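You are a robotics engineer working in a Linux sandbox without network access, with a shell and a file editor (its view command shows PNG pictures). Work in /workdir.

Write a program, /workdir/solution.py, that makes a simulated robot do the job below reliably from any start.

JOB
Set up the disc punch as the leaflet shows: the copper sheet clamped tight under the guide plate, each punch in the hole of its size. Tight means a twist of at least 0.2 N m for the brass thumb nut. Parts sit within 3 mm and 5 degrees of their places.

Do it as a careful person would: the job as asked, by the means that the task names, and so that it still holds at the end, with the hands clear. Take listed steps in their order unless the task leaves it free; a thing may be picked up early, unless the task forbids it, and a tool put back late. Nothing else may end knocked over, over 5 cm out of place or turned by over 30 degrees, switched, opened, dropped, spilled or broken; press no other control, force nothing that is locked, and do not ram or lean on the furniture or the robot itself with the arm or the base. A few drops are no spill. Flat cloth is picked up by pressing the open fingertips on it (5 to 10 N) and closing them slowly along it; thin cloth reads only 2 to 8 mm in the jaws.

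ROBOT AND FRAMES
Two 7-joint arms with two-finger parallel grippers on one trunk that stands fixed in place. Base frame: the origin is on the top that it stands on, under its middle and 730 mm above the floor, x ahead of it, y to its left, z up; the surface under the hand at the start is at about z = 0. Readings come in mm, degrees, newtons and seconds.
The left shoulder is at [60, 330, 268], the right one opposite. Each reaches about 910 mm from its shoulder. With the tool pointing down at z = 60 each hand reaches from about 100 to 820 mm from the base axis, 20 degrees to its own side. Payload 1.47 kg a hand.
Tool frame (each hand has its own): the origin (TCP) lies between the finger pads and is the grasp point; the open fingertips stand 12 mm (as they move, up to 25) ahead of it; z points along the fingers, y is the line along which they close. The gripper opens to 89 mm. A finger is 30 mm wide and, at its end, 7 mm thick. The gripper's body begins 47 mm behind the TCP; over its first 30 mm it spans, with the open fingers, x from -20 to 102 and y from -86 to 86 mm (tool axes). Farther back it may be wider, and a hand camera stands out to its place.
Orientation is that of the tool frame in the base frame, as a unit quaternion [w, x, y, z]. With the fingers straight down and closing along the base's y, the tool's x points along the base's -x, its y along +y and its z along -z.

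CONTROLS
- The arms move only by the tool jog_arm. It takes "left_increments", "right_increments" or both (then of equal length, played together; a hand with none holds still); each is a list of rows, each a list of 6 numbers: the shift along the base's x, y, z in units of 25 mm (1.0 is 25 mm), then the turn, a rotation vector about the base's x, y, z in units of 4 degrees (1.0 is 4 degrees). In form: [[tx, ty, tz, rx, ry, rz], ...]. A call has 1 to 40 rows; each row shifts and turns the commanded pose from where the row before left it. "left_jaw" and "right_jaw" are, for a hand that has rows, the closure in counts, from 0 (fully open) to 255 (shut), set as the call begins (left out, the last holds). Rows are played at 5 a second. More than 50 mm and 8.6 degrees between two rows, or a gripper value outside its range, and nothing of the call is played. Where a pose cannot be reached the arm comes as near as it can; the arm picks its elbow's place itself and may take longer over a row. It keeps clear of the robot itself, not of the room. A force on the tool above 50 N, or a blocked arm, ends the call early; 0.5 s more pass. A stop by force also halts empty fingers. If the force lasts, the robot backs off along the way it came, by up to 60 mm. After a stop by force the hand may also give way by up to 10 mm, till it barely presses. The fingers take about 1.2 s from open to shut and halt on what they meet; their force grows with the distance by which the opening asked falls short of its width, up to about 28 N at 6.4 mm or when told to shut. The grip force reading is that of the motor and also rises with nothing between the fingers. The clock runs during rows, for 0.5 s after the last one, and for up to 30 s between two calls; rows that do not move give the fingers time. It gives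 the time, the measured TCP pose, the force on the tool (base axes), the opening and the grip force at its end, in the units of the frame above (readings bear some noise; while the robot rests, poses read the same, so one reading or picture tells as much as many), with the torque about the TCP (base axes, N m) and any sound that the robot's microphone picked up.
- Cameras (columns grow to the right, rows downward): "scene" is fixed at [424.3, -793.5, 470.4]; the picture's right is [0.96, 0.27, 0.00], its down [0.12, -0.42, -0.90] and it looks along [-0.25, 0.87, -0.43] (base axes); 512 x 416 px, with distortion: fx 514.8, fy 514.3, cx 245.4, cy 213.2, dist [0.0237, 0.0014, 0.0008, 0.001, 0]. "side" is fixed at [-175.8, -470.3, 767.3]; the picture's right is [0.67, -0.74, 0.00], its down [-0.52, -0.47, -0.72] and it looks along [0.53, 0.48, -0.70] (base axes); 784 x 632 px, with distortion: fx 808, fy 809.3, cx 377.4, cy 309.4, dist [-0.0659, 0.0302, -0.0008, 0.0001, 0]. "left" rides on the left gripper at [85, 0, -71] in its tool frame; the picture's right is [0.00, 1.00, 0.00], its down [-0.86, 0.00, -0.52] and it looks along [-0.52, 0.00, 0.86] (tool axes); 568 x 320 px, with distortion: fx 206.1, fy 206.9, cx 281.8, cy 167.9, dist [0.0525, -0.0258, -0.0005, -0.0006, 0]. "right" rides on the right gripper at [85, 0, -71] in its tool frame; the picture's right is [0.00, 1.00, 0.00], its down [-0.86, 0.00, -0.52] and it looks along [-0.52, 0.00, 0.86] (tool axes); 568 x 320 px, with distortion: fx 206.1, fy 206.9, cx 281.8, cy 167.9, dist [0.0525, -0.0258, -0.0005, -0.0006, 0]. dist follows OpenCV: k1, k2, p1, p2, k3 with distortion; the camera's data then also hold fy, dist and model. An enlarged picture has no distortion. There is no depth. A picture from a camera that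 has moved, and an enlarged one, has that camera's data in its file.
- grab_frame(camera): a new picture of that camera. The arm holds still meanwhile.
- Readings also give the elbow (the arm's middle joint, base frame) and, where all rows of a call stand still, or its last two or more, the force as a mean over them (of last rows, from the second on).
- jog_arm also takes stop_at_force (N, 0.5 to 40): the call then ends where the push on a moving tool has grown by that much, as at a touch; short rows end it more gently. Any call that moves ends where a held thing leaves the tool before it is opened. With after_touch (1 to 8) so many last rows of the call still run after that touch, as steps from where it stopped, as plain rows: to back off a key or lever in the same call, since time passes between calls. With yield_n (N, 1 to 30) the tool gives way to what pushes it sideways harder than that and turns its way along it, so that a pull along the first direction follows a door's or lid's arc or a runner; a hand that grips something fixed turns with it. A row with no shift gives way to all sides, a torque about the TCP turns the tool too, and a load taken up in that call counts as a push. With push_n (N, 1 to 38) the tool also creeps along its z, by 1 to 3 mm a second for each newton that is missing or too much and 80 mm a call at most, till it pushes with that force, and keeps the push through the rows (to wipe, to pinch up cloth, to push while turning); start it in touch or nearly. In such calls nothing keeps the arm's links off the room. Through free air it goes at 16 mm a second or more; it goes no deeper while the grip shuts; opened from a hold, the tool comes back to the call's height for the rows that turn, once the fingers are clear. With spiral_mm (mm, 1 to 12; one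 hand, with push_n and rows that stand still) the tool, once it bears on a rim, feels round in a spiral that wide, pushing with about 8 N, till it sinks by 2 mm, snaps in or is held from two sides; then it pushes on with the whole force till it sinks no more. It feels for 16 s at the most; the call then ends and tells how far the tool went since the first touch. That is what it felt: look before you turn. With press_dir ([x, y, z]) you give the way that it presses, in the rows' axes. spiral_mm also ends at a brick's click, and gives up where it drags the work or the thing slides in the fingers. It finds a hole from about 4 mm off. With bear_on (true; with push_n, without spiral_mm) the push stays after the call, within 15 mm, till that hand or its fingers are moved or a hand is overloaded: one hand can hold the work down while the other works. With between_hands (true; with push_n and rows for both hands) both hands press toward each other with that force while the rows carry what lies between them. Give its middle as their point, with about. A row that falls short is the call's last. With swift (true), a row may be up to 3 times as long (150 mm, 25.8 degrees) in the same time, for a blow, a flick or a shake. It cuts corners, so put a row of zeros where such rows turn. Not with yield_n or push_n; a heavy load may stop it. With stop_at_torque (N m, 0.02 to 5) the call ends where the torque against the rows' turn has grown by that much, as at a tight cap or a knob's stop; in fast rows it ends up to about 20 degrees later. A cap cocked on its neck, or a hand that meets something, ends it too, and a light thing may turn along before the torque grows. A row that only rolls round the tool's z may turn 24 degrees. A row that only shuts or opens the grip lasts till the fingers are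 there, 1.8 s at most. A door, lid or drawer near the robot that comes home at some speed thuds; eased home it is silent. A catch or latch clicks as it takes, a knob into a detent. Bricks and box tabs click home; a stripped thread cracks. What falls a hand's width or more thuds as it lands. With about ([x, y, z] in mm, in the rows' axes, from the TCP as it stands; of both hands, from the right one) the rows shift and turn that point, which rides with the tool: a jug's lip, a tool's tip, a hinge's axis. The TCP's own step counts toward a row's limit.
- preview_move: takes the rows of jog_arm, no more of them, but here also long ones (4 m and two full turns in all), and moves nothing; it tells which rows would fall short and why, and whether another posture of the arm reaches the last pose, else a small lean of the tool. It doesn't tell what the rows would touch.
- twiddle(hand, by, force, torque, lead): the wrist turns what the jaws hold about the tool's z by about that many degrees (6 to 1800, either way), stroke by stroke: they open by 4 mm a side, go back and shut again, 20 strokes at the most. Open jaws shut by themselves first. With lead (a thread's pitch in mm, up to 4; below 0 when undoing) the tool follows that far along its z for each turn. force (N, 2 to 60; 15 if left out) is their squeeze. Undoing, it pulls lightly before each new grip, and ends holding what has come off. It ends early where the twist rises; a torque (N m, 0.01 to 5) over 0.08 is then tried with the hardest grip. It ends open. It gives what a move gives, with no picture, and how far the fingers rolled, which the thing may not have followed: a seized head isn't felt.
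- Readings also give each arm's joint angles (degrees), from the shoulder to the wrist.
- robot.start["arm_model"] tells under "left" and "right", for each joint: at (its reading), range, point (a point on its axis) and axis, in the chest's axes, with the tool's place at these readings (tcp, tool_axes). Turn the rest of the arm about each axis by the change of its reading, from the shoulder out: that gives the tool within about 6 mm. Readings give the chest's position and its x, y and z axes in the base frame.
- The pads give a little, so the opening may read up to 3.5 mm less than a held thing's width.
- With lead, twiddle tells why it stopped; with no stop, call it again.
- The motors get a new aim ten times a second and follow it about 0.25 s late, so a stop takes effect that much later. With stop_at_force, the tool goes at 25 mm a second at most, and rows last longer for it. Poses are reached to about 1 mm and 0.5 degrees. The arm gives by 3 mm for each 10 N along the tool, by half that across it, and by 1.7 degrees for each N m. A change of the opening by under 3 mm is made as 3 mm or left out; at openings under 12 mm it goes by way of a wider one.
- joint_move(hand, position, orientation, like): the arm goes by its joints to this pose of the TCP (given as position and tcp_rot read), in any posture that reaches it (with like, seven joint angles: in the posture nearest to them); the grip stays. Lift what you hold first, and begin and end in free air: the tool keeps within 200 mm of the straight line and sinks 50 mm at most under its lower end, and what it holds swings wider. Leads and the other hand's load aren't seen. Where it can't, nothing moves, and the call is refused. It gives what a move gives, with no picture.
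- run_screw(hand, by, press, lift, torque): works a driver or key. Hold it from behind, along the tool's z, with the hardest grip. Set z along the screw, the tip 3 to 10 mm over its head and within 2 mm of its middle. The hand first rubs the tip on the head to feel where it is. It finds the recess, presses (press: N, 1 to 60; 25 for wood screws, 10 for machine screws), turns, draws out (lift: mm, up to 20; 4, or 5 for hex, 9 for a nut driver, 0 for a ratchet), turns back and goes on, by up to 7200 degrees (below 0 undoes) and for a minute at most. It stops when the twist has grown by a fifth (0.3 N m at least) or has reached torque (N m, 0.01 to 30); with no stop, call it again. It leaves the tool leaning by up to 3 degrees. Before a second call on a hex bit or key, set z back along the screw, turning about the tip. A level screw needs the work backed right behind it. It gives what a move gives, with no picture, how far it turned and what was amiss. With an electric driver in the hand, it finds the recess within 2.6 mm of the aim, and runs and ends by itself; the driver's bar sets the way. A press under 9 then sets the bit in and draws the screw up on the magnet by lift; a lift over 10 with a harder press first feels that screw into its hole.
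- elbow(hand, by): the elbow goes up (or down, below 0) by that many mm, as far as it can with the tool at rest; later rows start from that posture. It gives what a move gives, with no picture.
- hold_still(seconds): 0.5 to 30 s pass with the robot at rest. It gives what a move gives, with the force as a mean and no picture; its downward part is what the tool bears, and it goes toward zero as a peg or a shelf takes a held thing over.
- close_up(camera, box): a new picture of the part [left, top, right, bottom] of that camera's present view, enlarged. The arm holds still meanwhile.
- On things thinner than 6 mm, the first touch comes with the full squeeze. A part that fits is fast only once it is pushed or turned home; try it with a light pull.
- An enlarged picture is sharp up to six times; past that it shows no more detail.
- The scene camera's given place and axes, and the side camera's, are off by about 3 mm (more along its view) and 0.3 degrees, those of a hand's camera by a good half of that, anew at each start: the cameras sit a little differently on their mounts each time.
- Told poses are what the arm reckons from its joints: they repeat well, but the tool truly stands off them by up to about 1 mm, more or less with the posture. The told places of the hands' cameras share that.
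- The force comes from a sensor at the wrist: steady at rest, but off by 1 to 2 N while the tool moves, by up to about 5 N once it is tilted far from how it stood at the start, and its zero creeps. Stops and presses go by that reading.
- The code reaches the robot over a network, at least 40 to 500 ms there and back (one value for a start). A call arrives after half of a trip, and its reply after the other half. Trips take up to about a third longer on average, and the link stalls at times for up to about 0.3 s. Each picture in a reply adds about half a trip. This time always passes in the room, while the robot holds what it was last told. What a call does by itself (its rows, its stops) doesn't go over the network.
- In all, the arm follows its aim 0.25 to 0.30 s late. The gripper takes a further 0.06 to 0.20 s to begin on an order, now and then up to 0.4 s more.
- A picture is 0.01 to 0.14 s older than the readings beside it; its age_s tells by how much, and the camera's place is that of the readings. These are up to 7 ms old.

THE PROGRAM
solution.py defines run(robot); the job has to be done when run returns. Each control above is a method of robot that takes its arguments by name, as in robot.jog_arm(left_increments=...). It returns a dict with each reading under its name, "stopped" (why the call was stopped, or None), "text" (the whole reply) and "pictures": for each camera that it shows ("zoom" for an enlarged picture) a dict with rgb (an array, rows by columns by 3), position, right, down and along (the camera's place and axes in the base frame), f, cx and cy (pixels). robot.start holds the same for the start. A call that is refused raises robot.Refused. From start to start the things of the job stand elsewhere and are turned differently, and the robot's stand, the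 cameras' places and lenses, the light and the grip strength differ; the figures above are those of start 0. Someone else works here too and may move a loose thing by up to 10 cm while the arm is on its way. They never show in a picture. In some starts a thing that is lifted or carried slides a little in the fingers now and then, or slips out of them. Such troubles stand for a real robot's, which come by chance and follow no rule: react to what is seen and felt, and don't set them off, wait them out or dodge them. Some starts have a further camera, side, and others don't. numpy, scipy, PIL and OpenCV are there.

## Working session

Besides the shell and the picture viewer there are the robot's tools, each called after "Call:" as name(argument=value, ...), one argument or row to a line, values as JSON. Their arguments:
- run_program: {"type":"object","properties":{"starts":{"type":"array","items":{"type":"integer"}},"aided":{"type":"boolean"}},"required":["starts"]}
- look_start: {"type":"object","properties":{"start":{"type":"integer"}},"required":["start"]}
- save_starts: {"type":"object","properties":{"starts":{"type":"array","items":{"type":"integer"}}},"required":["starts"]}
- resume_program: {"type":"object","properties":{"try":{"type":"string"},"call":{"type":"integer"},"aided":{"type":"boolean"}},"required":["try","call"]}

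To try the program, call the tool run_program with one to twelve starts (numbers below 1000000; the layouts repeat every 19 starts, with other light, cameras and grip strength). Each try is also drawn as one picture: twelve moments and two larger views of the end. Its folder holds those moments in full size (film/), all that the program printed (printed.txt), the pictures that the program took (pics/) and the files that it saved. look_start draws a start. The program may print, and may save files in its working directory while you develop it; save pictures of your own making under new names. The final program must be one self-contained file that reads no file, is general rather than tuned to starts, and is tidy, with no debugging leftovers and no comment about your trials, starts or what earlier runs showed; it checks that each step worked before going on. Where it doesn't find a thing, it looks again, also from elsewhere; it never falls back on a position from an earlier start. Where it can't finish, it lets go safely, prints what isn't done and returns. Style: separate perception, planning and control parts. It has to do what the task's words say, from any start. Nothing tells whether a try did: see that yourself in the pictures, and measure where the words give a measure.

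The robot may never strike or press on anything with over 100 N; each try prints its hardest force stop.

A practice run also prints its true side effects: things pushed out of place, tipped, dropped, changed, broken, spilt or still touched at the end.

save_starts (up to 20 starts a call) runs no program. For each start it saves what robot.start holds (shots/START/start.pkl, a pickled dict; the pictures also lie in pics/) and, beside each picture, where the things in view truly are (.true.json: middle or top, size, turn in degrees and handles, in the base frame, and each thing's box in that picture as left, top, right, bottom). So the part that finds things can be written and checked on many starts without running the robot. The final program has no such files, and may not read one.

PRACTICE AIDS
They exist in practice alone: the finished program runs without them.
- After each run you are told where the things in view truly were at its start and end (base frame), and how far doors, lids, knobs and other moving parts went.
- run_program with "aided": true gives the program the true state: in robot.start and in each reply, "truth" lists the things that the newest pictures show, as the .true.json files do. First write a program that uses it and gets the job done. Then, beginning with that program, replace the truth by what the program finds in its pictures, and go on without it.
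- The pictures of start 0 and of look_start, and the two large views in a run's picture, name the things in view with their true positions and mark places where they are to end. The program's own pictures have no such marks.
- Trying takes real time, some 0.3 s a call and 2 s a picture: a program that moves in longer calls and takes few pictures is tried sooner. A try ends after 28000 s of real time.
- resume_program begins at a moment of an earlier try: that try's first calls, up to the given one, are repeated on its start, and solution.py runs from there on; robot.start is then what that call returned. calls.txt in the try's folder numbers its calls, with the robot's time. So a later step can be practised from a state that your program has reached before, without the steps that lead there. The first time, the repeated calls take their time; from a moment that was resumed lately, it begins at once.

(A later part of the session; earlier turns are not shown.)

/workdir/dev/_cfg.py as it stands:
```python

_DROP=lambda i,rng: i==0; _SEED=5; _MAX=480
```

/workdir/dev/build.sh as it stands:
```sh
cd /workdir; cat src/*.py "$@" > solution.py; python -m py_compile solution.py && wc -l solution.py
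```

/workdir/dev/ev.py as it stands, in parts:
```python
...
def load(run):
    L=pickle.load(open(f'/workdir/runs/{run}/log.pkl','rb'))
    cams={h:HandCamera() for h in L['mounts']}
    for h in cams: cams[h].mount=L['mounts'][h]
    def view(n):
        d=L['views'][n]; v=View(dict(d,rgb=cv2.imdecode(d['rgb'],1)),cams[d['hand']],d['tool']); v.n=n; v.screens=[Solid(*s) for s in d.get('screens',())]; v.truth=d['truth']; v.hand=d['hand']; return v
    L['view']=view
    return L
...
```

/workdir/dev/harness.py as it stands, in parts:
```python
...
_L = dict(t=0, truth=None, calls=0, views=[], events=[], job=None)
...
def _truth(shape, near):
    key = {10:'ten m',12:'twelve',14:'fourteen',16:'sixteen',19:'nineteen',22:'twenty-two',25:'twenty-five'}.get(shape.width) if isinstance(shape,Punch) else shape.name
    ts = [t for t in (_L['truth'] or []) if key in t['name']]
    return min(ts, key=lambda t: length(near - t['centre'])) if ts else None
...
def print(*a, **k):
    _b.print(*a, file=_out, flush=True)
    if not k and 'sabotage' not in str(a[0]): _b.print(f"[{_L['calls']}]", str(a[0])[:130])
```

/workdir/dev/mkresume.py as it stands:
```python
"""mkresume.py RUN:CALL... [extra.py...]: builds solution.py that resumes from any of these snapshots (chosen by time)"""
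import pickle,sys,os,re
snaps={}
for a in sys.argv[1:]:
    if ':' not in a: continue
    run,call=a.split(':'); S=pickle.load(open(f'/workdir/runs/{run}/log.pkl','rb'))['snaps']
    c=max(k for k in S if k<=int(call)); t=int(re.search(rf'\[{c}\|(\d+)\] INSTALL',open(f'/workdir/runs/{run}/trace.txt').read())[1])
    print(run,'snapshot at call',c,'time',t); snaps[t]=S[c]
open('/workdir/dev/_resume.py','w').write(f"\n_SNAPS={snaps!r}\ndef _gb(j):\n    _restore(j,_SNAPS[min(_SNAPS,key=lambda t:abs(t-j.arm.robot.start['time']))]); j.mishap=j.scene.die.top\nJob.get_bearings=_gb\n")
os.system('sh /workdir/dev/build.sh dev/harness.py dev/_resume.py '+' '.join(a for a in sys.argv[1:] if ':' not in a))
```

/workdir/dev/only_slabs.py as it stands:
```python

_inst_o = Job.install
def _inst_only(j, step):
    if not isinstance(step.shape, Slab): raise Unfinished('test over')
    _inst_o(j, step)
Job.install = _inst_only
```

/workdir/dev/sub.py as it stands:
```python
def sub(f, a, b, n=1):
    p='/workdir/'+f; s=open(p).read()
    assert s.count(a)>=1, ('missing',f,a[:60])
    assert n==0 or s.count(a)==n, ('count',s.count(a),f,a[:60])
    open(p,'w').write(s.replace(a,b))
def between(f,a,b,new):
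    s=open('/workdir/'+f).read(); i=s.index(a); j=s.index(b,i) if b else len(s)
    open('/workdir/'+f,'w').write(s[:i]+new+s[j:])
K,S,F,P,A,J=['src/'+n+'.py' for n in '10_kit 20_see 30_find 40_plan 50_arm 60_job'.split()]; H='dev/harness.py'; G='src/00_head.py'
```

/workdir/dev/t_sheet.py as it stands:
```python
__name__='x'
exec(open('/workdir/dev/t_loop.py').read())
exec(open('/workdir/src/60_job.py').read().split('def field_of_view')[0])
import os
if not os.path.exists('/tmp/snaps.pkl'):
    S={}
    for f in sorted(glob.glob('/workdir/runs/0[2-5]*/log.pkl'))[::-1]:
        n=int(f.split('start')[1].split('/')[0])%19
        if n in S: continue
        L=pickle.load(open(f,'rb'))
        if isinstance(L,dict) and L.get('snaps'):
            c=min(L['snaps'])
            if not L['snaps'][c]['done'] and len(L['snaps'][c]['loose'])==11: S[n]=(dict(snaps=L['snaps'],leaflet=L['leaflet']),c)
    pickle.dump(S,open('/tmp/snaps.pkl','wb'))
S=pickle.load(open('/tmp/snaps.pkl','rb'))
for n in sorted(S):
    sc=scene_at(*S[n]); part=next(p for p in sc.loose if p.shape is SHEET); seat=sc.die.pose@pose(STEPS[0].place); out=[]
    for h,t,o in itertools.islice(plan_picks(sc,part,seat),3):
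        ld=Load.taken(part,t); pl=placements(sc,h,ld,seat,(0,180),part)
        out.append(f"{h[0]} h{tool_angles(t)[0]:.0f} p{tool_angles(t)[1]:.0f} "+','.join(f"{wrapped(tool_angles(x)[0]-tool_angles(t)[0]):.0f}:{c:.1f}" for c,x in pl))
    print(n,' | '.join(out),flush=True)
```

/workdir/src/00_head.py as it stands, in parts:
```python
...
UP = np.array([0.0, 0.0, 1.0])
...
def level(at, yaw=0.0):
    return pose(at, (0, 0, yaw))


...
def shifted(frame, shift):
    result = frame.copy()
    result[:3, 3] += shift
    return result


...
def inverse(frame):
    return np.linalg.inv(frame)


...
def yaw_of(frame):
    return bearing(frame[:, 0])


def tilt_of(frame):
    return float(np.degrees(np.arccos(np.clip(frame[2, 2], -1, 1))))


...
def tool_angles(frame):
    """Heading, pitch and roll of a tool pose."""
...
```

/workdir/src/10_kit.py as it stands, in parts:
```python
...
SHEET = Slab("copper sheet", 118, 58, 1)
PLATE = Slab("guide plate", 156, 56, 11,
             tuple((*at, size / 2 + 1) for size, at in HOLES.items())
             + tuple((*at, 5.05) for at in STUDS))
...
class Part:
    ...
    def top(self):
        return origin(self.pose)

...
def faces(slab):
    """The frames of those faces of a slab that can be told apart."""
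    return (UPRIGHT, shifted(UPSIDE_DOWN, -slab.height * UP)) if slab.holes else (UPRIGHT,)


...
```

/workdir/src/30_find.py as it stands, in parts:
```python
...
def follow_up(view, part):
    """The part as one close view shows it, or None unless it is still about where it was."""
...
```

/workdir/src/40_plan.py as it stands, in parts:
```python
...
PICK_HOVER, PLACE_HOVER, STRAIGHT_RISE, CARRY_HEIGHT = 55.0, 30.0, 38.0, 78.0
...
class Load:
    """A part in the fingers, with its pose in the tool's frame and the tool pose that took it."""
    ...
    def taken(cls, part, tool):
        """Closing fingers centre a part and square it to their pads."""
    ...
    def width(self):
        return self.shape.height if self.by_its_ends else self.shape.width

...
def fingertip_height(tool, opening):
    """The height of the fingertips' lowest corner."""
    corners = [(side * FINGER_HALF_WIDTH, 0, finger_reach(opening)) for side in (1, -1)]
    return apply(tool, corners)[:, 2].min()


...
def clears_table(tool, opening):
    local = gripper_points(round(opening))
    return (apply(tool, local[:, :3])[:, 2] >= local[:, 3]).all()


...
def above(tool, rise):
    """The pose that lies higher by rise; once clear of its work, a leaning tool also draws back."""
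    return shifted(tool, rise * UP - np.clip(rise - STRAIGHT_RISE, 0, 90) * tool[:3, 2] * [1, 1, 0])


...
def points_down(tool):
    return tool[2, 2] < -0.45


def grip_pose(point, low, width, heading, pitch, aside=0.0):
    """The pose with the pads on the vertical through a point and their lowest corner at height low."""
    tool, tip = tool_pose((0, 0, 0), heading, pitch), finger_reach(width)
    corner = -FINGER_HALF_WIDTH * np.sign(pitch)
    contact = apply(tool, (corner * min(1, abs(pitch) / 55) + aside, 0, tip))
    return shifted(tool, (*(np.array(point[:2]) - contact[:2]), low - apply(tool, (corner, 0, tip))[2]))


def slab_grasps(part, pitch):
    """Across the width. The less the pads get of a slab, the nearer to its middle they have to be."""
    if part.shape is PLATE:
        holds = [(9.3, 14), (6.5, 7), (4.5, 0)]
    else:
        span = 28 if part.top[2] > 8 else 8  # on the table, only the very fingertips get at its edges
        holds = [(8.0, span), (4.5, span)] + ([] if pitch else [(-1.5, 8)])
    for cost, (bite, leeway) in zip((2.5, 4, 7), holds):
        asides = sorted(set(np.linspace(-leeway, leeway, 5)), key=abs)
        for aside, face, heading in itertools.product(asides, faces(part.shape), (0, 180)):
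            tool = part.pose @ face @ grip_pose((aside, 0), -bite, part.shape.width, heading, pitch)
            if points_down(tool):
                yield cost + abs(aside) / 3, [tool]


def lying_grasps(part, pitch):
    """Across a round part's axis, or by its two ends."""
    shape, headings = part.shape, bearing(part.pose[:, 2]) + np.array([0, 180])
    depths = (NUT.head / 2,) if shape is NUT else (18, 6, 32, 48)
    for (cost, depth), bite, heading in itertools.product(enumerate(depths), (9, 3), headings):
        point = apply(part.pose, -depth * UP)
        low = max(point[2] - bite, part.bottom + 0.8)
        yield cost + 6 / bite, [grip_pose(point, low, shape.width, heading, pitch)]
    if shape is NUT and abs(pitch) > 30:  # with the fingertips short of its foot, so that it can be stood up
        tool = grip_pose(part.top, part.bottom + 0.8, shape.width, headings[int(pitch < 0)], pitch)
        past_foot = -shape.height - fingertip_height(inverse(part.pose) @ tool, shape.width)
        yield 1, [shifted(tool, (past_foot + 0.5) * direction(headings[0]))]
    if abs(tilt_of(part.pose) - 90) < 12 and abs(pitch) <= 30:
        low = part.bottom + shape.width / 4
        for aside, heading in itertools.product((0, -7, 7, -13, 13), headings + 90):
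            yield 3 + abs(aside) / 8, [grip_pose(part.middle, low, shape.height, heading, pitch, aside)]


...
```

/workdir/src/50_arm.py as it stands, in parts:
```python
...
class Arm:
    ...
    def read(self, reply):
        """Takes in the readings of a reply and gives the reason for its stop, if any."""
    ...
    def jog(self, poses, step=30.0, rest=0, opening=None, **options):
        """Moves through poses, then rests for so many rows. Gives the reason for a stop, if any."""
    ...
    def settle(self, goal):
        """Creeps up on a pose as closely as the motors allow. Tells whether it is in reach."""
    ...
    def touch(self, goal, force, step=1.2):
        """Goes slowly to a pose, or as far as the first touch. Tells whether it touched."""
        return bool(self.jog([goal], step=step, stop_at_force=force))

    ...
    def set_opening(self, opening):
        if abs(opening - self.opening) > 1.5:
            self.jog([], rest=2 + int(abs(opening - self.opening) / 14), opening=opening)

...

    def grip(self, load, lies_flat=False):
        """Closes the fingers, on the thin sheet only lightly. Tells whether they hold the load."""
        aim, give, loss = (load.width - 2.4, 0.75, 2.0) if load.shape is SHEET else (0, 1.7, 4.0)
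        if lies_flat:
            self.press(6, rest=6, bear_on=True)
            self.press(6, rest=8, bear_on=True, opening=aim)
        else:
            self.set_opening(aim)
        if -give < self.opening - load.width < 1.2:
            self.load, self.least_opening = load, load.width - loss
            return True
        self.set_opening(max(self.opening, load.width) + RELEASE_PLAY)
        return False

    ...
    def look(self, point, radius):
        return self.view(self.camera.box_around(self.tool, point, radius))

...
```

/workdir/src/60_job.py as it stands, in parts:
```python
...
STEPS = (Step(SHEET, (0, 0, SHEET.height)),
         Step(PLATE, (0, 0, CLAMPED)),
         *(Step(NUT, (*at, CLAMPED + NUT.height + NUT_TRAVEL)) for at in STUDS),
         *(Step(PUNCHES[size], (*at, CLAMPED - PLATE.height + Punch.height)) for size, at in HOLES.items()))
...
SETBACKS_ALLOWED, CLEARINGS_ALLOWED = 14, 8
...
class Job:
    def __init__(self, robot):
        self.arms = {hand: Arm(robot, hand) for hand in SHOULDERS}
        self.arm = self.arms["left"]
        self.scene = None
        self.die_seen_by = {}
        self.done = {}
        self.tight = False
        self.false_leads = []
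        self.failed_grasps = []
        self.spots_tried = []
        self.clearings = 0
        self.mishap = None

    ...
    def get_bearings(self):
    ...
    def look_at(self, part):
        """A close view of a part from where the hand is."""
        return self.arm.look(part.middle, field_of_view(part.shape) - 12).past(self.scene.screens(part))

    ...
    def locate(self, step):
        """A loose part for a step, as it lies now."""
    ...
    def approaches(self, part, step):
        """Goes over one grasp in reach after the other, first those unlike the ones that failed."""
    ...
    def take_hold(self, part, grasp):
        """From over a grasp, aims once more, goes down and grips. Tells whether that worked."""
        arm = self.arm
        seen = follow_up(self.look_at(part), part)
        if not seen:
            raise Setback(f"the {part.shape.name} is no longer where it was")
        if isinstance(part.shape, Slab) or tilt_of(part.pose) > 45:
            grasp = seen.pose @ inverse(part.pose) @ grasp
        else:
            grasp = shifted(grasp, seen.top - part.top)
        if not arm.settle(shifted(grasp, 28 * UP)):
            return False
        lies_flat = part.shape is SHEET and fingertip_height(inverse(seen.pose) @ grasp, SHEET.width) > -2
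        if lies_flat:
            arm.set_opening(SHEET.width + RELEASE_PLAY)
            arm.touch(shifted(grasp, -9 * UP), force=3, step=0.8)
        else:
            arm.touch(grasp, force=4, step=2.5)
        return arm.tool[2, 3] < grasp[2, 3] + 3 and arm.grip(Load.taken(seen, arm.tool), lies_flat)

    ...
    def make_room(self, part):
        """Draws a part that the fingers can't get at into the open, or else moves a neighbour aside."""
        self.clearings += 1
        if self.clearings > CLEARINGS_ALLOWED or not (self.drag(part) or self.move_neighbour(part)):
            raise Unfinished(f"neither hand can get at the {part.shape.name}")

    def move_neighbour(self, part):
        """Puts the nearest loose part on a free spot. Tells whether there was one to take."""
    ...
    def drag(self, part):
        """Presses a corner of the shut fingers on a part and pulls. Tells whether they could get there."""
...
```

```bash
cd /workdir && cat > dev/x_flat.py <<'E'

def _work(j):
    j.get_bearings(); step = STEPS[0]; part = j.locate(step)
    for g in j.approaches(part, step):
        if abs(tool_angles(g)[1]) < 2: break
    a = j.arm; h = a.hand; rel = inverse(part.pose) @ g; rel[:2, 3] = 0
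    def tz():
        a.look(part.top, 80); t = _truth(SHEET, part.top); return t and (t['centre'][2], t.get('tilt', 0))
    for press, sq in [(6, 2.4), (3, 2.4), (12, 2.4), (6, 4), (3, 4), (12, 4), (18, 3.2), (6, 5.5), (12, 5.5)]:
        seen = follow_up(j.look_at(part), part)
        if not seen: _b.print('lost'); break
        part.pose = shifted(seen.pose, (1 - seen.top[2]) * UP); g = part.pose @ rel
        a.set_opening(76); a.settle(shifted(g, 12 * UP)); a.set_opening(63)
        a.touch(shifted(g, -9 * UP), force=3, step=0.8)
        a.press(press, rest=6, bear_on=True); a.press(press, rest=8, bear_on=True, opening=58 - sq)
        r = _L['last']; s = f"P{press} s{sq} z{a.tool[2,3]:.1f} w{a.opening} f{r[h+'_grip_force']} Fz{r[h+'_wrist_force'][2]}"
        T = a.tool.copy(); st = a.jog([shifted(T, 8 * UP)], step=1.5, rest=2); s += f" -> w{a.opening} f{_L['last'][h+'_grip_force']} {tz()}"
        if not st:
            st = a.jog([shifted(T, 20 * UP), shifted(T, (10, 0, 20)), shifted(T, (0, 10, 20)), shifted(T, 20 * UP)], step=12, rest=8); s += f" -> w{a.opening} {tz()}"
        _b.print(s, st[-25:])
        a.jog([shifted(T, 2.5 * UP)], step=5); a.set_opening(66); a.jog([above(T, PICK_HOVER)], step=12); a.set_opening(76)
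Job.work = _work
E
python dev/mkresume.py 054_start24:199 054_start30:258 dev/x_flat.py
```

```text
2147 solution.py
054_start24 snapshot at call 199 time 347
054_start30 snapshot at call 258 time 485
```

Call:
resume_program(
  try="054_start24",
  call=199,
  aided=true,
)

```text
start 24: the program ran to its end; ended at 654 s after 170 calls; force stops 0; side effects: none; picture: runs/055_start24/film.png
truly, at the start (base frame, mm): copper sheet middle [304.0, 188.0, 17.0], turned -66.0 degrees; guide plate middle [396.0, 228.0, 21.0], turned -66.0 degrees; ten millimetre punch middle [354.0, -245.0, 35.0], turned -90.0 degrees; twelve millimetre punch middle [354.0, -317.0, 35.0], turned -90.0 degrees; fourteen millimetre punch middle [354.0, -281.0, 35.0], turned -90.0 degrees; sixteen millimetre punch middle [445.0, -188.0, 30.0], turned 110.0 degrees; nineteen millimetre punch middle [268.0, -110.0, 30.0], turned 3.0 degrees; twenty-two millimetre punch middle [343.0, -70.0, 30.0], turned 108.0 degrees; twenty-five millimetre punch middle [227.0, -175.0, 30.0], turned 171.0 degrees; brass thumb nut middle [243.0, -242.0, 9.0], turned -173.0 degrees; brass thumb nut middle [330.0, -21.0, 9.0], turned 75.0 degrees; punch leaflet middle [580.0, -134.0, 133.0], turned -86.0 degrees; punch stand middle [378.0, -263.0, 10.0], turned -90.0 degrees; blue t-shirt middle [388.0, -548.0, 27.0], its own corners (two of the hem, then the upper outer ends) [[437.0, -493.0, 39.0], [438.0, -644.0, 6.0], [292.0, -563.0, 5.0], [420.0, -474.0, 31.0]], the middle of its top edge [433.0, -482.0, 6.0], 25% lying open; plate rest middle [350.0, 208.0, 8.0], turned -66.0 degrees; shirt tray middle [290.0, -556.0, 20.0], turned -90.0 degrees
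truly, at the end (base frame, mm): copper sheet middle [341.0, 59.0, 1.0], turned -102.0 degrees; guide plate middle [396.0, 228.0, 21.0], turned -66.0 degrees; ten millimetre punch middle [354.0, -245.0, 35.0], turned -90.0 degrees; twelve millimetre punch middle [354.0, -317.0, 35.0], turned -90.0 degrees; fourteen millimetre punch middle [354.0, -281.0, 35.0], turned -90.0 degrees; sixteen millimetre punch middle [445.0, -188.0, 30.0], turned 110.0 degrees; nineteen millimetre punch middle [268.0, -110.0, 30.0], turned 3.0 degrees; twenty-two millimetre punch middle [343.0, -70.0, 30.0], turned 108.0 degrees; twenty-five millimetre punch middle [227.0, -175.0, 30.0], turned 171.0 degrees; brass thumb nut middle [243.0, -242.0, 9.0], turned -173.0 degrees; brass thumb nut middle [330.0, -21.0, 9.0], turned 75.0 degrees; purple t-shirt middle [197.0, -565.0, 24.0], its own corners (two of the hem, then the upper outer ends) [[152.0, -543.0, 5.0], [184.0, -547.0, 6.0], [135.0, -534.0, 7.0], [227.0, -619.0, 5.0]], the middle of its top edge [204.0, -496.0, 6.0], 28% lying open; shirt tray middle [290.0, -556.0, 20.0], turned -90.0 degrees; gold end ball middle [290.0, 542.0, 7.0], turned -90.0 degrees; blue t-shirt middle [388.0, -548.0, 27.0], its own corners (two of the hem, then the upper outer ends) [[437.0, -493.0, 39.0], [438.0, -644.0, 6.0], [292.0, -563.0, 5.0], [420.0, -474.0, 31.0]], the middle of its top edge [433.0, -482.0, 6.0], 25% lying open; gold end ball middle [294.0, 484.0, 7.0], turned -90.0 degrees
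P6 s2.4 z21.3 w57.2 f5.3 Fz5.8 -> w57.2 f4.5 (5.0, 180) -> w57.2 (21.0, 180) 
P3 s2.4 z21.4 w57.2 f3.0 Fz2.6 -> w57.2 f2.4 (7.0, 180) -> w57.2 (21.0, 180) 
P12 s2.4 z21.2 w57.6 f3.8 Fz12.4 -> w57.2 f3.0 (3.0, 180) -> w57.2 (21.0, 180) 
P6 s4 z21.3 w57.2 f8.0 Fz6.3 -> w57.2 f7.2 (6.0, 180) -> w57.2 (20.0, 180) 
P3 s4 z21.5 w57.2 f8.0 Fz3.0 -> w57.2 f7.3 (8.0, 180) -> w57.2 (21.0, 180) 
P12 s4 z21.1 w57.2 f10.0 Fz11.1 -> w57.2 f9.2 (2.0, 180) -> w57.2 (21.0, 180) 
P18 s3.2 z21.2 w57.2 f8.4 Fz18.5 -> w57.2 f6.0 (1.0, 180) -> w57.2 (21.0, 180) 
P6 s5.5 z21.5 w56.9 f13.1 Fz6.5 -> w56.9 f12.2 (5.0, 180) -> w56.9 (21.0, 180) 
P12 s5.5 z21.1 w57.2 f12.8 Fz11.5 -> w57.2 f11.8 (3.0, 180) -> w52.7 (1.0, 180) e is now the measured one
[166] The disc punch is set up.
[170] cpu 3s
```

```bash
cd /workdir && python - <<'E'
exec(open('/workdir/dev/sub.py').read())
between(P,"def slab_grasps(part, pitch):","def lying_grasps(part, pitch):",'''def slab_grasps(part, pitch):
    """Across the width. The less the pads get of a slab, the nearer to its middle they have to be."""
    shape = part.shape
    holds = [(9.3, 14), (6.5, 7), (4.5, 0)] if shape is PLATE else [(8.0, 28), (4.5, 28)]
    for cost, (bite, leeway) in zip((2.5, 4, 7), holds):
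        asides = sorted(set(np.linspace(-leeway, leeway, 5)), key=abs)
        for aside, face, heading in itertools.product(asides, faces(shape), (0, 180)):
            tool = part.pose @ face @ grip_pose((aside, 0), -bite, shape.width, heading, pitch)
            if points_down(tool) and clears_table(tool, shape.width):
                yield cost + abs(aside) / 3, [tool]
    if shape is SHEET and not pitch and tilt_of(part.pose) < 12:
        ground = level((*part.top[:2], part.bottom), yaw_of(part.pose))
        for aside, heading in itertools.product((0, -6, 6, -12, 12), (0, 180)):
            yield 7 + abs(aside) / 3, [ground @ grip_pose((aside, 0), 2.5, shape.width, heading, 0)]


def is_pinch(part, grasp):
    """Whether the fingertips can't get under the sheet's edges, and have to press on what it lies on."""
    return part.shape is SHEET and 0 < fingertip_height(grasp, SHEET.width) - part.bottom < 3


''')
sub(J,"""        arm = self.arm
        seen = follow_up(self.look_at(part), part)
""","""        arm, pinch = self.arm, is_pinch(part, grasp)
        seen = follow_up(self.look_at(part), part)
""")
sub(J,"""        lies_flat = part.shape is SHEET and fingertip_height(inverse(seen.pose) @ grasp, SHEET.width) > -2
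        if lies_flat:
""","""        if pinch:
""")
sub(J,"arm.grip(Load.taken(seen, arm.tool), lies_flat)","arm.grip(Load.taken(seen, arm.tool), pinch)")
sub(A,"def grip(self, load, lies_flat=False):","def grip(self, load, pinch=False):")
sub(A,"        if lies_flat:\n","        if pinch:\n")
sub(A,"(load.width - 2.4, 0.75, 2.0)","(load.width - 2.4, 1.45, 2.0)")
E
grep -n "def lying_grasps\|def slab_grasps\|def is_pinch\|lies_flat" src/*.py; python dev/t_sheet.py | cut -c1-32 | tr '\n' ';'; echo; grep "drag" runs/054_start27/trace.txt | cut -c1-110; sh dev/build.sh dev/harness.py dev/_cfg.py dev/sabot_late.py dev/only_slabs.py
```

```text
src/40_plan.py:291:def slab_grasps(part, pitch):
src/40_plan.py:307:def is_pinch(part, grasp):
src/40_plan.py:312:def lying_grasps(part, pitch):
0 l h70 p0 20:2.5,-160:8.8 | l h;1 l h95 p-0 -5:1.9,175:9.2 | r h;2 r h-100 p0 10:2.1,-170:8.7 | l;3 l h100 p0 -10:2.3,170:8.9 | r ;4 l h60 p-25 30:3.6,-150:7.2 | l;5 l h115 p-0 -25:3.1,155:8.6 | l;7 l h65 p-0 25:2.6,-155:8.2 | r ;8 l h95 p-15 -5:1.9,175:8.5 | l ;9 l h110 p0 -20:2.5,160:8.3 | r ;10 l h115 p-0 -25:2.7,155:8.3 | ;11 l h100 p-15 -10:2.1,170:8.6 |;12 l h90 p0 0:1.8,-180:9.4 | r h;13 l h100 p0 -10:2.1,170:9.5 | r;14 l h80 p0 10:2.1,-170:8.7 | r ;16 l h85 p-0 5:2.3,-175:9.3 | r ;17 l h105 p0 -15:2.3,165:8.5 | r;18 l h85 p-0 5:3.2,-175:10.1 | r;
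[197|387] drag copper sheet [258.5  34.2   5.7] yaw72.9 tilt9.2 q0.93 [230.5  40.2  84. ] h-15 p-35
[213|418] drag copper sheet [262.7  72.8   6.3] yaw73.0 tilt10.3 q0.90 [235.8  73.8  84.5] h-0 p-35
[277|572] drag copper sheet [254.8  33.5   5.6] yaw73.0 tilt8.8 q0.93 [227.3  38.1  84.6] h-15 p-35
[293|604] drag copper sheet [256.   70.7   5.7] yaw73.1 tilt9.0 q0.93 [228.6  71.1  84. ] h-0 p-35
2189 solution.py
```

```bash
cd /workdir && python - <<'E'
exec(open('/workdir/dev/sub.py').read())
sub(J,'''        """Draws a part that the fingers can't get at into the open, or else moves a neighbour aside."""
        self.clearings += 1
        if self.clearings > CLEARINGS_ALLOWED or not (self.drag(part) or self.move_neighbour(part)):
''','''        """Draws a part that the fingers can't get at into the open, or moves a neighbour aside."""
        self.clearings += 1
        ways = (self.drag, self.move_neighbour) if self.clearings % 3 else (self.move_neighbour, self.drag)
        if self.clearings > CLEARINGS_ALLOWED or not any(way(part) for way in ways):
''')
E
sh dev/build.sh dev/harness.py dev/_cfg.py dev/sabot_late.py dev/only_slabs.py
```

```text
2190 solution.py
```

Call:
run_program(
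  starts=[24,27,28,30],
  aided=true,
)

```text
start 24: the program ran to its end; ended at 360 s after 202 calls; force stops 0; side effects: none; picture: runs/056_start24/film.png
truly, at the start (base frame, mm): copper sheet middle [304.0, 188.0, 17.0], turned -66.0 degrees; guide plate middle [396.0, 228.0, 21.0], turned -66.0 degrees; ten millimetre punch middle [354.0, -245.0, 35.0], turned -90.0 degrees; twelve millimetre punch middle [354.0, -317.0, 35.0], turned -90.0 degrees; fourteen millimetre punch middle [354.0, -281.0, 35.0], turned -90.0 degrees; sixteen millimetre punch middle [445.0, -188.0, 30.0], turned 110.0 degrees; nineteen millimetre punch middle [268.0, -110.0, 30.0], turned 3.0 degrees; twenty-two millimetre punch middle [343.0, -70.0, 30.0], turned 108.0 degrees; twenty-five millimetre punch middle [227.0, -175.0, 30.0], turned 171.0 degrees; brass thumb nut middle [243.0, -242.0, 9.0], turned -173.0 degrees; brass thumb nut middle [330.0, -21.0, 9.0], turned 75.0 degrees; punch leaflet middle [580.0, -134.0, 133.0], turned -86.0 degrees; punch stand middle [378.0, -263.0, 10.0], turned -90.0 degrees; blue t-shirt middle [388.0, -548.0, 27.0], its own corners (two of the hem, then the upper outer ends) [[437.0, -493.0, 39.0], [438.0, -644.0, 6.0], [292.0, -563.0, 5.0], [420.0, -474.0, 31.0]], the middle of its top edge [433.0, -482.0, 6.0], 25% lying open; plate rest middle [350.0, 208.0, 8.0], turned -66.0 degrees; shirt tray middle [290.0, -556.0, 20.0], turned -90.0 degrees
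truly, at the end (base frame, mm): copper sheet middle [418.0, -49.0, 27.0], turned -90.0 degrees; guide plate middle [418.0, -48.0, 33.0], turned -90.0 degrees; ten millimetre punch middle [354.0, -245.0, 35.0], turned -90.0 degrees; twelve millimetre punch middle [354.0, -317.0, 35.0], turned -90.0 degrees; fourteen millimetre punch middle [354.0, -281.0, 35.0], turned -90.0 degrees; sixteen millimetre punch middle [445.0, -188.0, 30.0], turned 110.0 degrees; nineteen millimetre punch middle [268.0, -110.0, 30.0], turned 3.0 degrees; twenty-two millimetre punch middle [343.0, -70.0, 30.0], turned 108.0 degrees; twenty-five millimetre punch middle [227.0, -175.0, 30.0], turned 171.0 degrees; brass thumb nut middle [243.0, -242.0, 9.0], turned -173.0 degrees; brass thumb nut middle [330.0, -21.0, 9.0], turned 75.0 degrees; purple t-shirt middle [197.0, -565.0, 24.0], its own corners (two of the hem, then the upper outer ends) [[152.0, -543.0, 5.0], [184.0, -547.0, 6.0], [135.0, -534.0, 7.0], [227.0, -619.0, 5.0]], the middle of its top edge [204.0, -496.0, 6.0], 28% lying open; shirt tray middle [290.0, -556.0, 20.0], turned -90.0 degrees; gold end ball middle [290.0, 542.0, 7.0], turned -90.0 degrees; blue t-shirt middle [388.0, -548.0, 27.0], its own corners (two of the hem, then the upper outer ends) [[437.0, -493.0, 39.0], [438.0, -644.0, 6.0], [292.0, -563.0, 5.0], [420.0, -474.0, 31.0]], the middle of its top edge [433.0, -482.0, 6.0], 25% lying open; gold end ball middle [294.0, 484.0, 7.0], turned -90.0 degrees
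[197] Stopped, since test over. Not done: put on the thumb nut, put on the thumb nut, put on the 25 mm punch, put on the 22 mm punch, pu
[202] cpu 18s

start 27: the program ran to its end; ended at 367 s after 207 calls; force stops 0; side effects: none; picture: runs/056_start27/film.png
truly, at the start (base frame, mm): copper sheet middle [210.0, 194.0, 17.0], turned -82.0 degrees; guide plate middle [309.0, 208.0, 21.0], turned -82.0 degrees; ten millimetre punch middle [300.0, -232.0, 35.0], turned -98.0 degrees; twelve millimetre punch middle [290.0, -303.0, 35.0], turned -98.0 degrees; fourteen millimetre punch middle [295.0, -268.0, 35.0], turned -98.0 degrees; sixteen millimetre punch middle [186.0, -140.0, 30.0], turned 34.0 degrees; nineteen millimetre punch middle [197.0, -302.0, 30.0], turned 130.0 degrees; twenty-two millimetre punch middle [82.0, -203.0, 30.0], turned -26.0 degrees; twenty-five millimetre punch middle [86.0, -71.0, 30.0], turned 170.0 degrees; brass thumb nut middle [202.0, -39.0, 9.0], turned 171.0 degrees; brass thumb nut middle [201.0, 25.0, 9.0], turned 110.0 degrees; punch leaflet middle [516.0, -64.0, 133.0], turned -86.0 degrees; blue t-shirt middle [288.0, -548.0, 27.0], its own corners (two of the hem, then the upper outer ends) [[337.0, -493.0, 39.0], [338.0, -644.0, 6.0], [192.0, -563.0, 5.0], [320.0, -474.0, 31.0]], the middle of its top edge [333.0, -482.0, 6.0], 25% lying open; plate rest middle [259.0, 201.0, 8.0], turned -82.0 degrees; punch stand middle [322.0, -253.0, 10.0], turned -98.0 degrees; shirt tray middle [190.0, -556.0, 20.0], turned -90.0 degrees
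truly, at the end (base frame, mm): copper sheet middle [318.0, -48.0, 27.0], turned -90.0 degrees; guide plate middle [318.0, -49.0, 33.0], turned -90.0 degrees; ten millimetre punch middle [300.0, -232.0, 35.0], turned -98.0 degrees; twelve millimetre punch middle [290.0, -303.0, 35.0], turned -98.0 degrees; fourteen millimetre punch middle [295.0, -268.0, 35.0], turned -98.0 degrees; sixteen millimetre punch middle [186.0, -140.0, 30.0], turned 34.0 degrees; nineteen millimetre punch middle [197.0, -302.0, 30.0], turned 130.0 degrees; twenty-two millimetre punch middle [82.0, -203.0, 30.0], turned -26.0 degrees; twenty-five millimetre punch middle [86.0, -71.0, 30.0], turned 170.0 degrees; brass thumb nut middle [202.0, -39.0, 9.0], turned 171.0 degrees; brass thumb nut middle [201.0, 25.0, 9.0], turned 110.0 degrees; blue t-shirt middle [288.0, -548.0, 27.0], its own corners (two of the hem, then the upper outer ends) [[337.0, -493.0, 39.0], [338.0, -644.0, 6.0], [192.0, -563.0, 5.0], [320.0, -474.0, 31.0]], the middle of its top edge [333.0, -482.0, 6.0], 25% lying open; shirt tray middle [190.0, -556.0, 20.0], turned -90.0 degrees; gold end ball middle [190.0, 542.0, 7.0], turned -90.0 degrees; purple t-shirt middle [97.0, -565.0, 24.0], its own corners (two of the hem, then the upper outer ends) [[52.0, -543.0, 5.0], [84.0, -547.0, 6.0], [35.0, -534.0, 7.0], [127.0, -619.0, 5.0]], the middle of its top edge [104.0, -496.0, 6.0], 28% lying open; pendant leaflet middle [531.0, 547.0, 133.0], turned -90.0 degrees
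[202] Stopped, since test over. Not done: put on the thumb nut, put on the thumb nut, put on the 25 mm punch, put on the 22 mm punch, pu
[207] cpu 15s

start 28: the program ran to its end; ended at 1046 s after 481 calls; force stops 0; side effects: none; picture: runs/056_start28/film.png
truly, at the start (base frame, mm): copper sheet middle [271.0, 152.0, 17.0], turned -67.0 degrees; guide plate middle [363.0, 190.0, 21.0], turned -67.0 degrees; ten millimetre punch middle [428.0, -271.0, 35.0], turned -81.0 degrees; twelve millimetre punch middle [439.0, -343.0, 35.0], turned -81.0 degrees; fourteen millimetre punch middle [433.0, -307.0, 35.0], turned -81.0 degrees; sixteen millimetre punch middle [304.0, -75.0, 30.0], turned -119.0 degrees; nineteen millimetre punch middle [335.0, -145.0, 30.0], turned -43.0 degrees; twenty-two millimetre punch middle [218.0, -127.0, 30.0], turned 14.0 degrees; twenty-five millimetre punch middle [478.0, -149.0, 30.0], turned 160.0 degrees; brass thumb nut middle [282.0, -27.0, 9.0], turned 41.0 degrees; brass thumb nut middle [461.0, 124.0, 9.0], turned 103.0 degrees; punch stand middle [454.0, -285.0, 10.0], turned -81.0 degrees; plate rest middle [317.0, 171.0, 8.0], turned -67.0 degrees; blue t-shirt middle [388.0, -548.0, 27.0], its own corners (two of the hem, then the upper outer ends) [[437.0, -493.0, 39.0], [438.0, -644.0, 6.0], [292.0, -563.0, 5.0], [420.0, -474.0, 31.0]], the middle of its top edge [433.0, -482.0, 6.0], 25% lying open; punch leaflet middle [632.0, -48.0, 133.0], turned -90.0 degrees; green round bead middle [363.0, 352.0, 8.0], turned -90.0 degrees
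truly, at the end (base frame, mm): copper sheet middle [255.0, 5.0, 1.0], turned -100.0 degrees; guide plate middle [363.0, 190.0, 21.0], turned -67.0 degrees; ten millimetre punch middle [428.0, -271.0, 35.0], turned -81.0 degrees; twelve millimetre punch middle [439.0, -343.0, 35.0], turned -81.0 degrees; fourteen millimetre punch middle [433.0, -307.0, 35.0], turned -81.0 degrees; sixteen millimetre punch middle [304.0, -75.0, 30.0], turned -119.0 degrees; nineteen millimetre punch middle [335.0, -145.0, 30.0], turned -43.0 degrees; twenty-two millimetre punch middle [218.0, -127.0, 30.0], turned 14.0 degrees; twenty-five millimetre punch middle [478.0, -149.0, 30.0], turned 160.0 degrees; brass thumb nut middle [178.0, 52.0, 9.0], turned -19.0 degrees; brass thumb nut middle [461.0, 124.0, 9.0], turned 103.0 degrees; plate rest middle [317.0, 171.0, 8.0], turned -67.0 degrees; purple t-shirt middle [197.0, -565.0, 24.0], its own corners (two of the hem, then the upper outer ends) [[152.0, -543.0, 5.0], [184.0, -547.0, 6.0], [135.0, -534.0, 7.0], [227.0, -619.0, 5.0]], the middle of its top edge [204.0, -496.0, 6.0], 28% lying open; shirt tray middle [290.0, -556.0, 20.0], turned -90.0 degrees; blue t-shirt middle [388.0, -548.0, 27.0], its own corners (two of the hem, then the upper outer ends) [[437.0, -493.0, 39.0], [438.0, -644.0, 6.0], [292.0, -563.0, 5.0], [420.0, -474.0, 31.0]], the middle of its top edge [433.0, -482.0, 6.0], 25% lying open; silver spacer bead middle [301.0, 348.0, 5.0], turned -90.0 degrees
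   return "fall short" not in self.robot.preview_move(**{f"{self.hand}_increments": rows})["text"]
                               ~~~~~~~~~~~~~~~~~~~~~~~^^^^^^^^^^^^^^^^^^^^^^^^^^^^^^^^^^^^^
  File "solution.py", line 2050, in g
    if _L['calls'] > _G.get('_MAX', 1500): raise RuntimeError('call cap')
                                           ^^^^^^^^^^^^^^^^^^^^^^^^^^^^^^
RuntimeError: call cap

[481] cpu 27s

start 30: the program ran to its end; ended at 892 s after 481 calls; force stops 0; side effects: none; picture: runs/056_start30/film.png
truly, at the start (base frame, mm): copper sheet middle [162.0, 174.0, 17.0], turned -82.0 degrees; guide plate middle [261.0, 188.0, 21.0], turned -82.0 degrees; ten millimetre punch middle [203.0, -285.0, 35.0], turned -85.0 degrees; twelve millimetre punch middle [209.0, -357.0, 35.0], turned -85.0 degrees; fourteen millimetre punch middle [206.0, -321.0, 35.0], turned -85.0 degrees; sixteen millimetre punch middle [344.0, -113.0, 30.0], turned -92.0 degrees; nineteen millimetre punch middle [161.0, -51.0, 30.0], turned -96.0 degrees; twenty-two millimetre punch middle [143.0, -276.0, 30.0], turned -152.0 degrees; twenty-five millimetre punch middle [204.0, -167.0, 30.0], turned -25.0 degrees; brass thumb nut middle [83.0, -131.0, 9.0], turned 167.0 degrees; brass thumb nut middle [346.0, -336.0, 9.0], turned -13.0 degrees; punch leaflet middle [482.0, -48.0, 133.0], turned -90.0 degrees; blue t-shirt middle [238.0, -548.0, 27.0], its own corners (two of the hem, then the upper outer ends) [[286.0, -493.0, 39.0], [288.0, -644.0, 6.0], [142.0, -563.0, 5.0], [269.0, -474.0, 31.0]], the middle of its top edge [283.0, -482.0, 6.0], 25% lying open; shirt tray middle [140.0, -556.0, 20.0], turned -90.0 degrees; punch stand middle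 [228.0, -301.0, 10.0], turned -85.0 degrees
truly, at the end (base frame, mm): copper sheet middle [202.0, 55.0, 1.0], turned -90.0 degrees; guide plate middle [261.0, 188.0, 21.0], turned -82.0 degrees; ten millimetre punch middle [203.0, -285.0, 35.0], turned -85.0 degrees; twelve millimetre punch middle [209.0, -357.0, 35.0], turned -85.0 degrees; fourteen millimetre punch middle [206.0, -321.0, 35.0], turned -85.0 degrees; sixteen millimetre punch middle [344.0, -113.0, 30.0], turned -92.0 degrees; nineteen millimetre punch middle [161.0, -51.0, 30.0], turned -96.0 degrees; twenty-two millimetre punch middle [143.0, -276.0, 30.0], turned -152.0 degrees; twenty-five millimetre punch middle [204.0, -167.0, 30.0], turned -25.0 degrees; brass thumb nut middle [83.0, -131.0, 9.0], turned 167.0 degrees; brass thumb nut middle [346.0, -336.0, 9.0], turned -13.0 degrees; plate rest middle [211.0, 181.0, 8.0], turned -82.0 degrees; green round bead middle [213.0, 351.0, 8.0], turned -90.0 degrees; punch leaflet middle [482.0, -48.0, 133.0], turned -90.0 degrees; blue barrel bead middle [275.0, 353.0, 9.0], turned -90.0 degrees; blue t-shirt middle [238.0, -548.0, 27.0], its own corners (two of the hem, then the upper outer ends) [[286.0, -493.0, 39.0], [288.0, -644.0, 6.0], [142.0, -563.0, 5.0], [269.0, -474.0, 31.0]], the middle of its top edge [283.0, -482.0, 6.0], 25% lying open
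[207] Setback: the copper sheet left the fingers.
[290] Setback: the copper sheet left the fingers.
[366] Setback: the copper sheet left the fingers.
[424] Setback: the copper sheet left the fingers.
, in move
    stop = self.jog(poses, **options)
  File "solution.py", line 1395, in jog
    stop = self.read(self.robot.jog_arm(**options))
                     ~~~~~~~~~~~~~~~~~~^^^^^^^^^^^
  File "solution.py", line 2050, in g
    if _L['calls'] > _G.get('_MAX', 1500): raise RuntimeError('call cap')
                                           ^^^^^^^^^^^^^^^^^^^^^^^^^^^^^^
RuntimeError: call cap

[481] cpu 38s
```

```bash
cd /workdir && cp dev/solution_v051.txt solution.py && wc -l solution.py src/*.py && ls runs | tail -8
```

```text
  2017 solution.py
   113 src/00_head.py
   204 src/10_kit.py
   322 src/20_see.py
   193 src/30_find.py
   510 src/40_plan.py
   165 src/50_arm.py
   521 src/60_job.py
  4045 total
054_start27
054_start28
054_start30
055_start24
056_start24
056_start27
056_start28
056_start30
```

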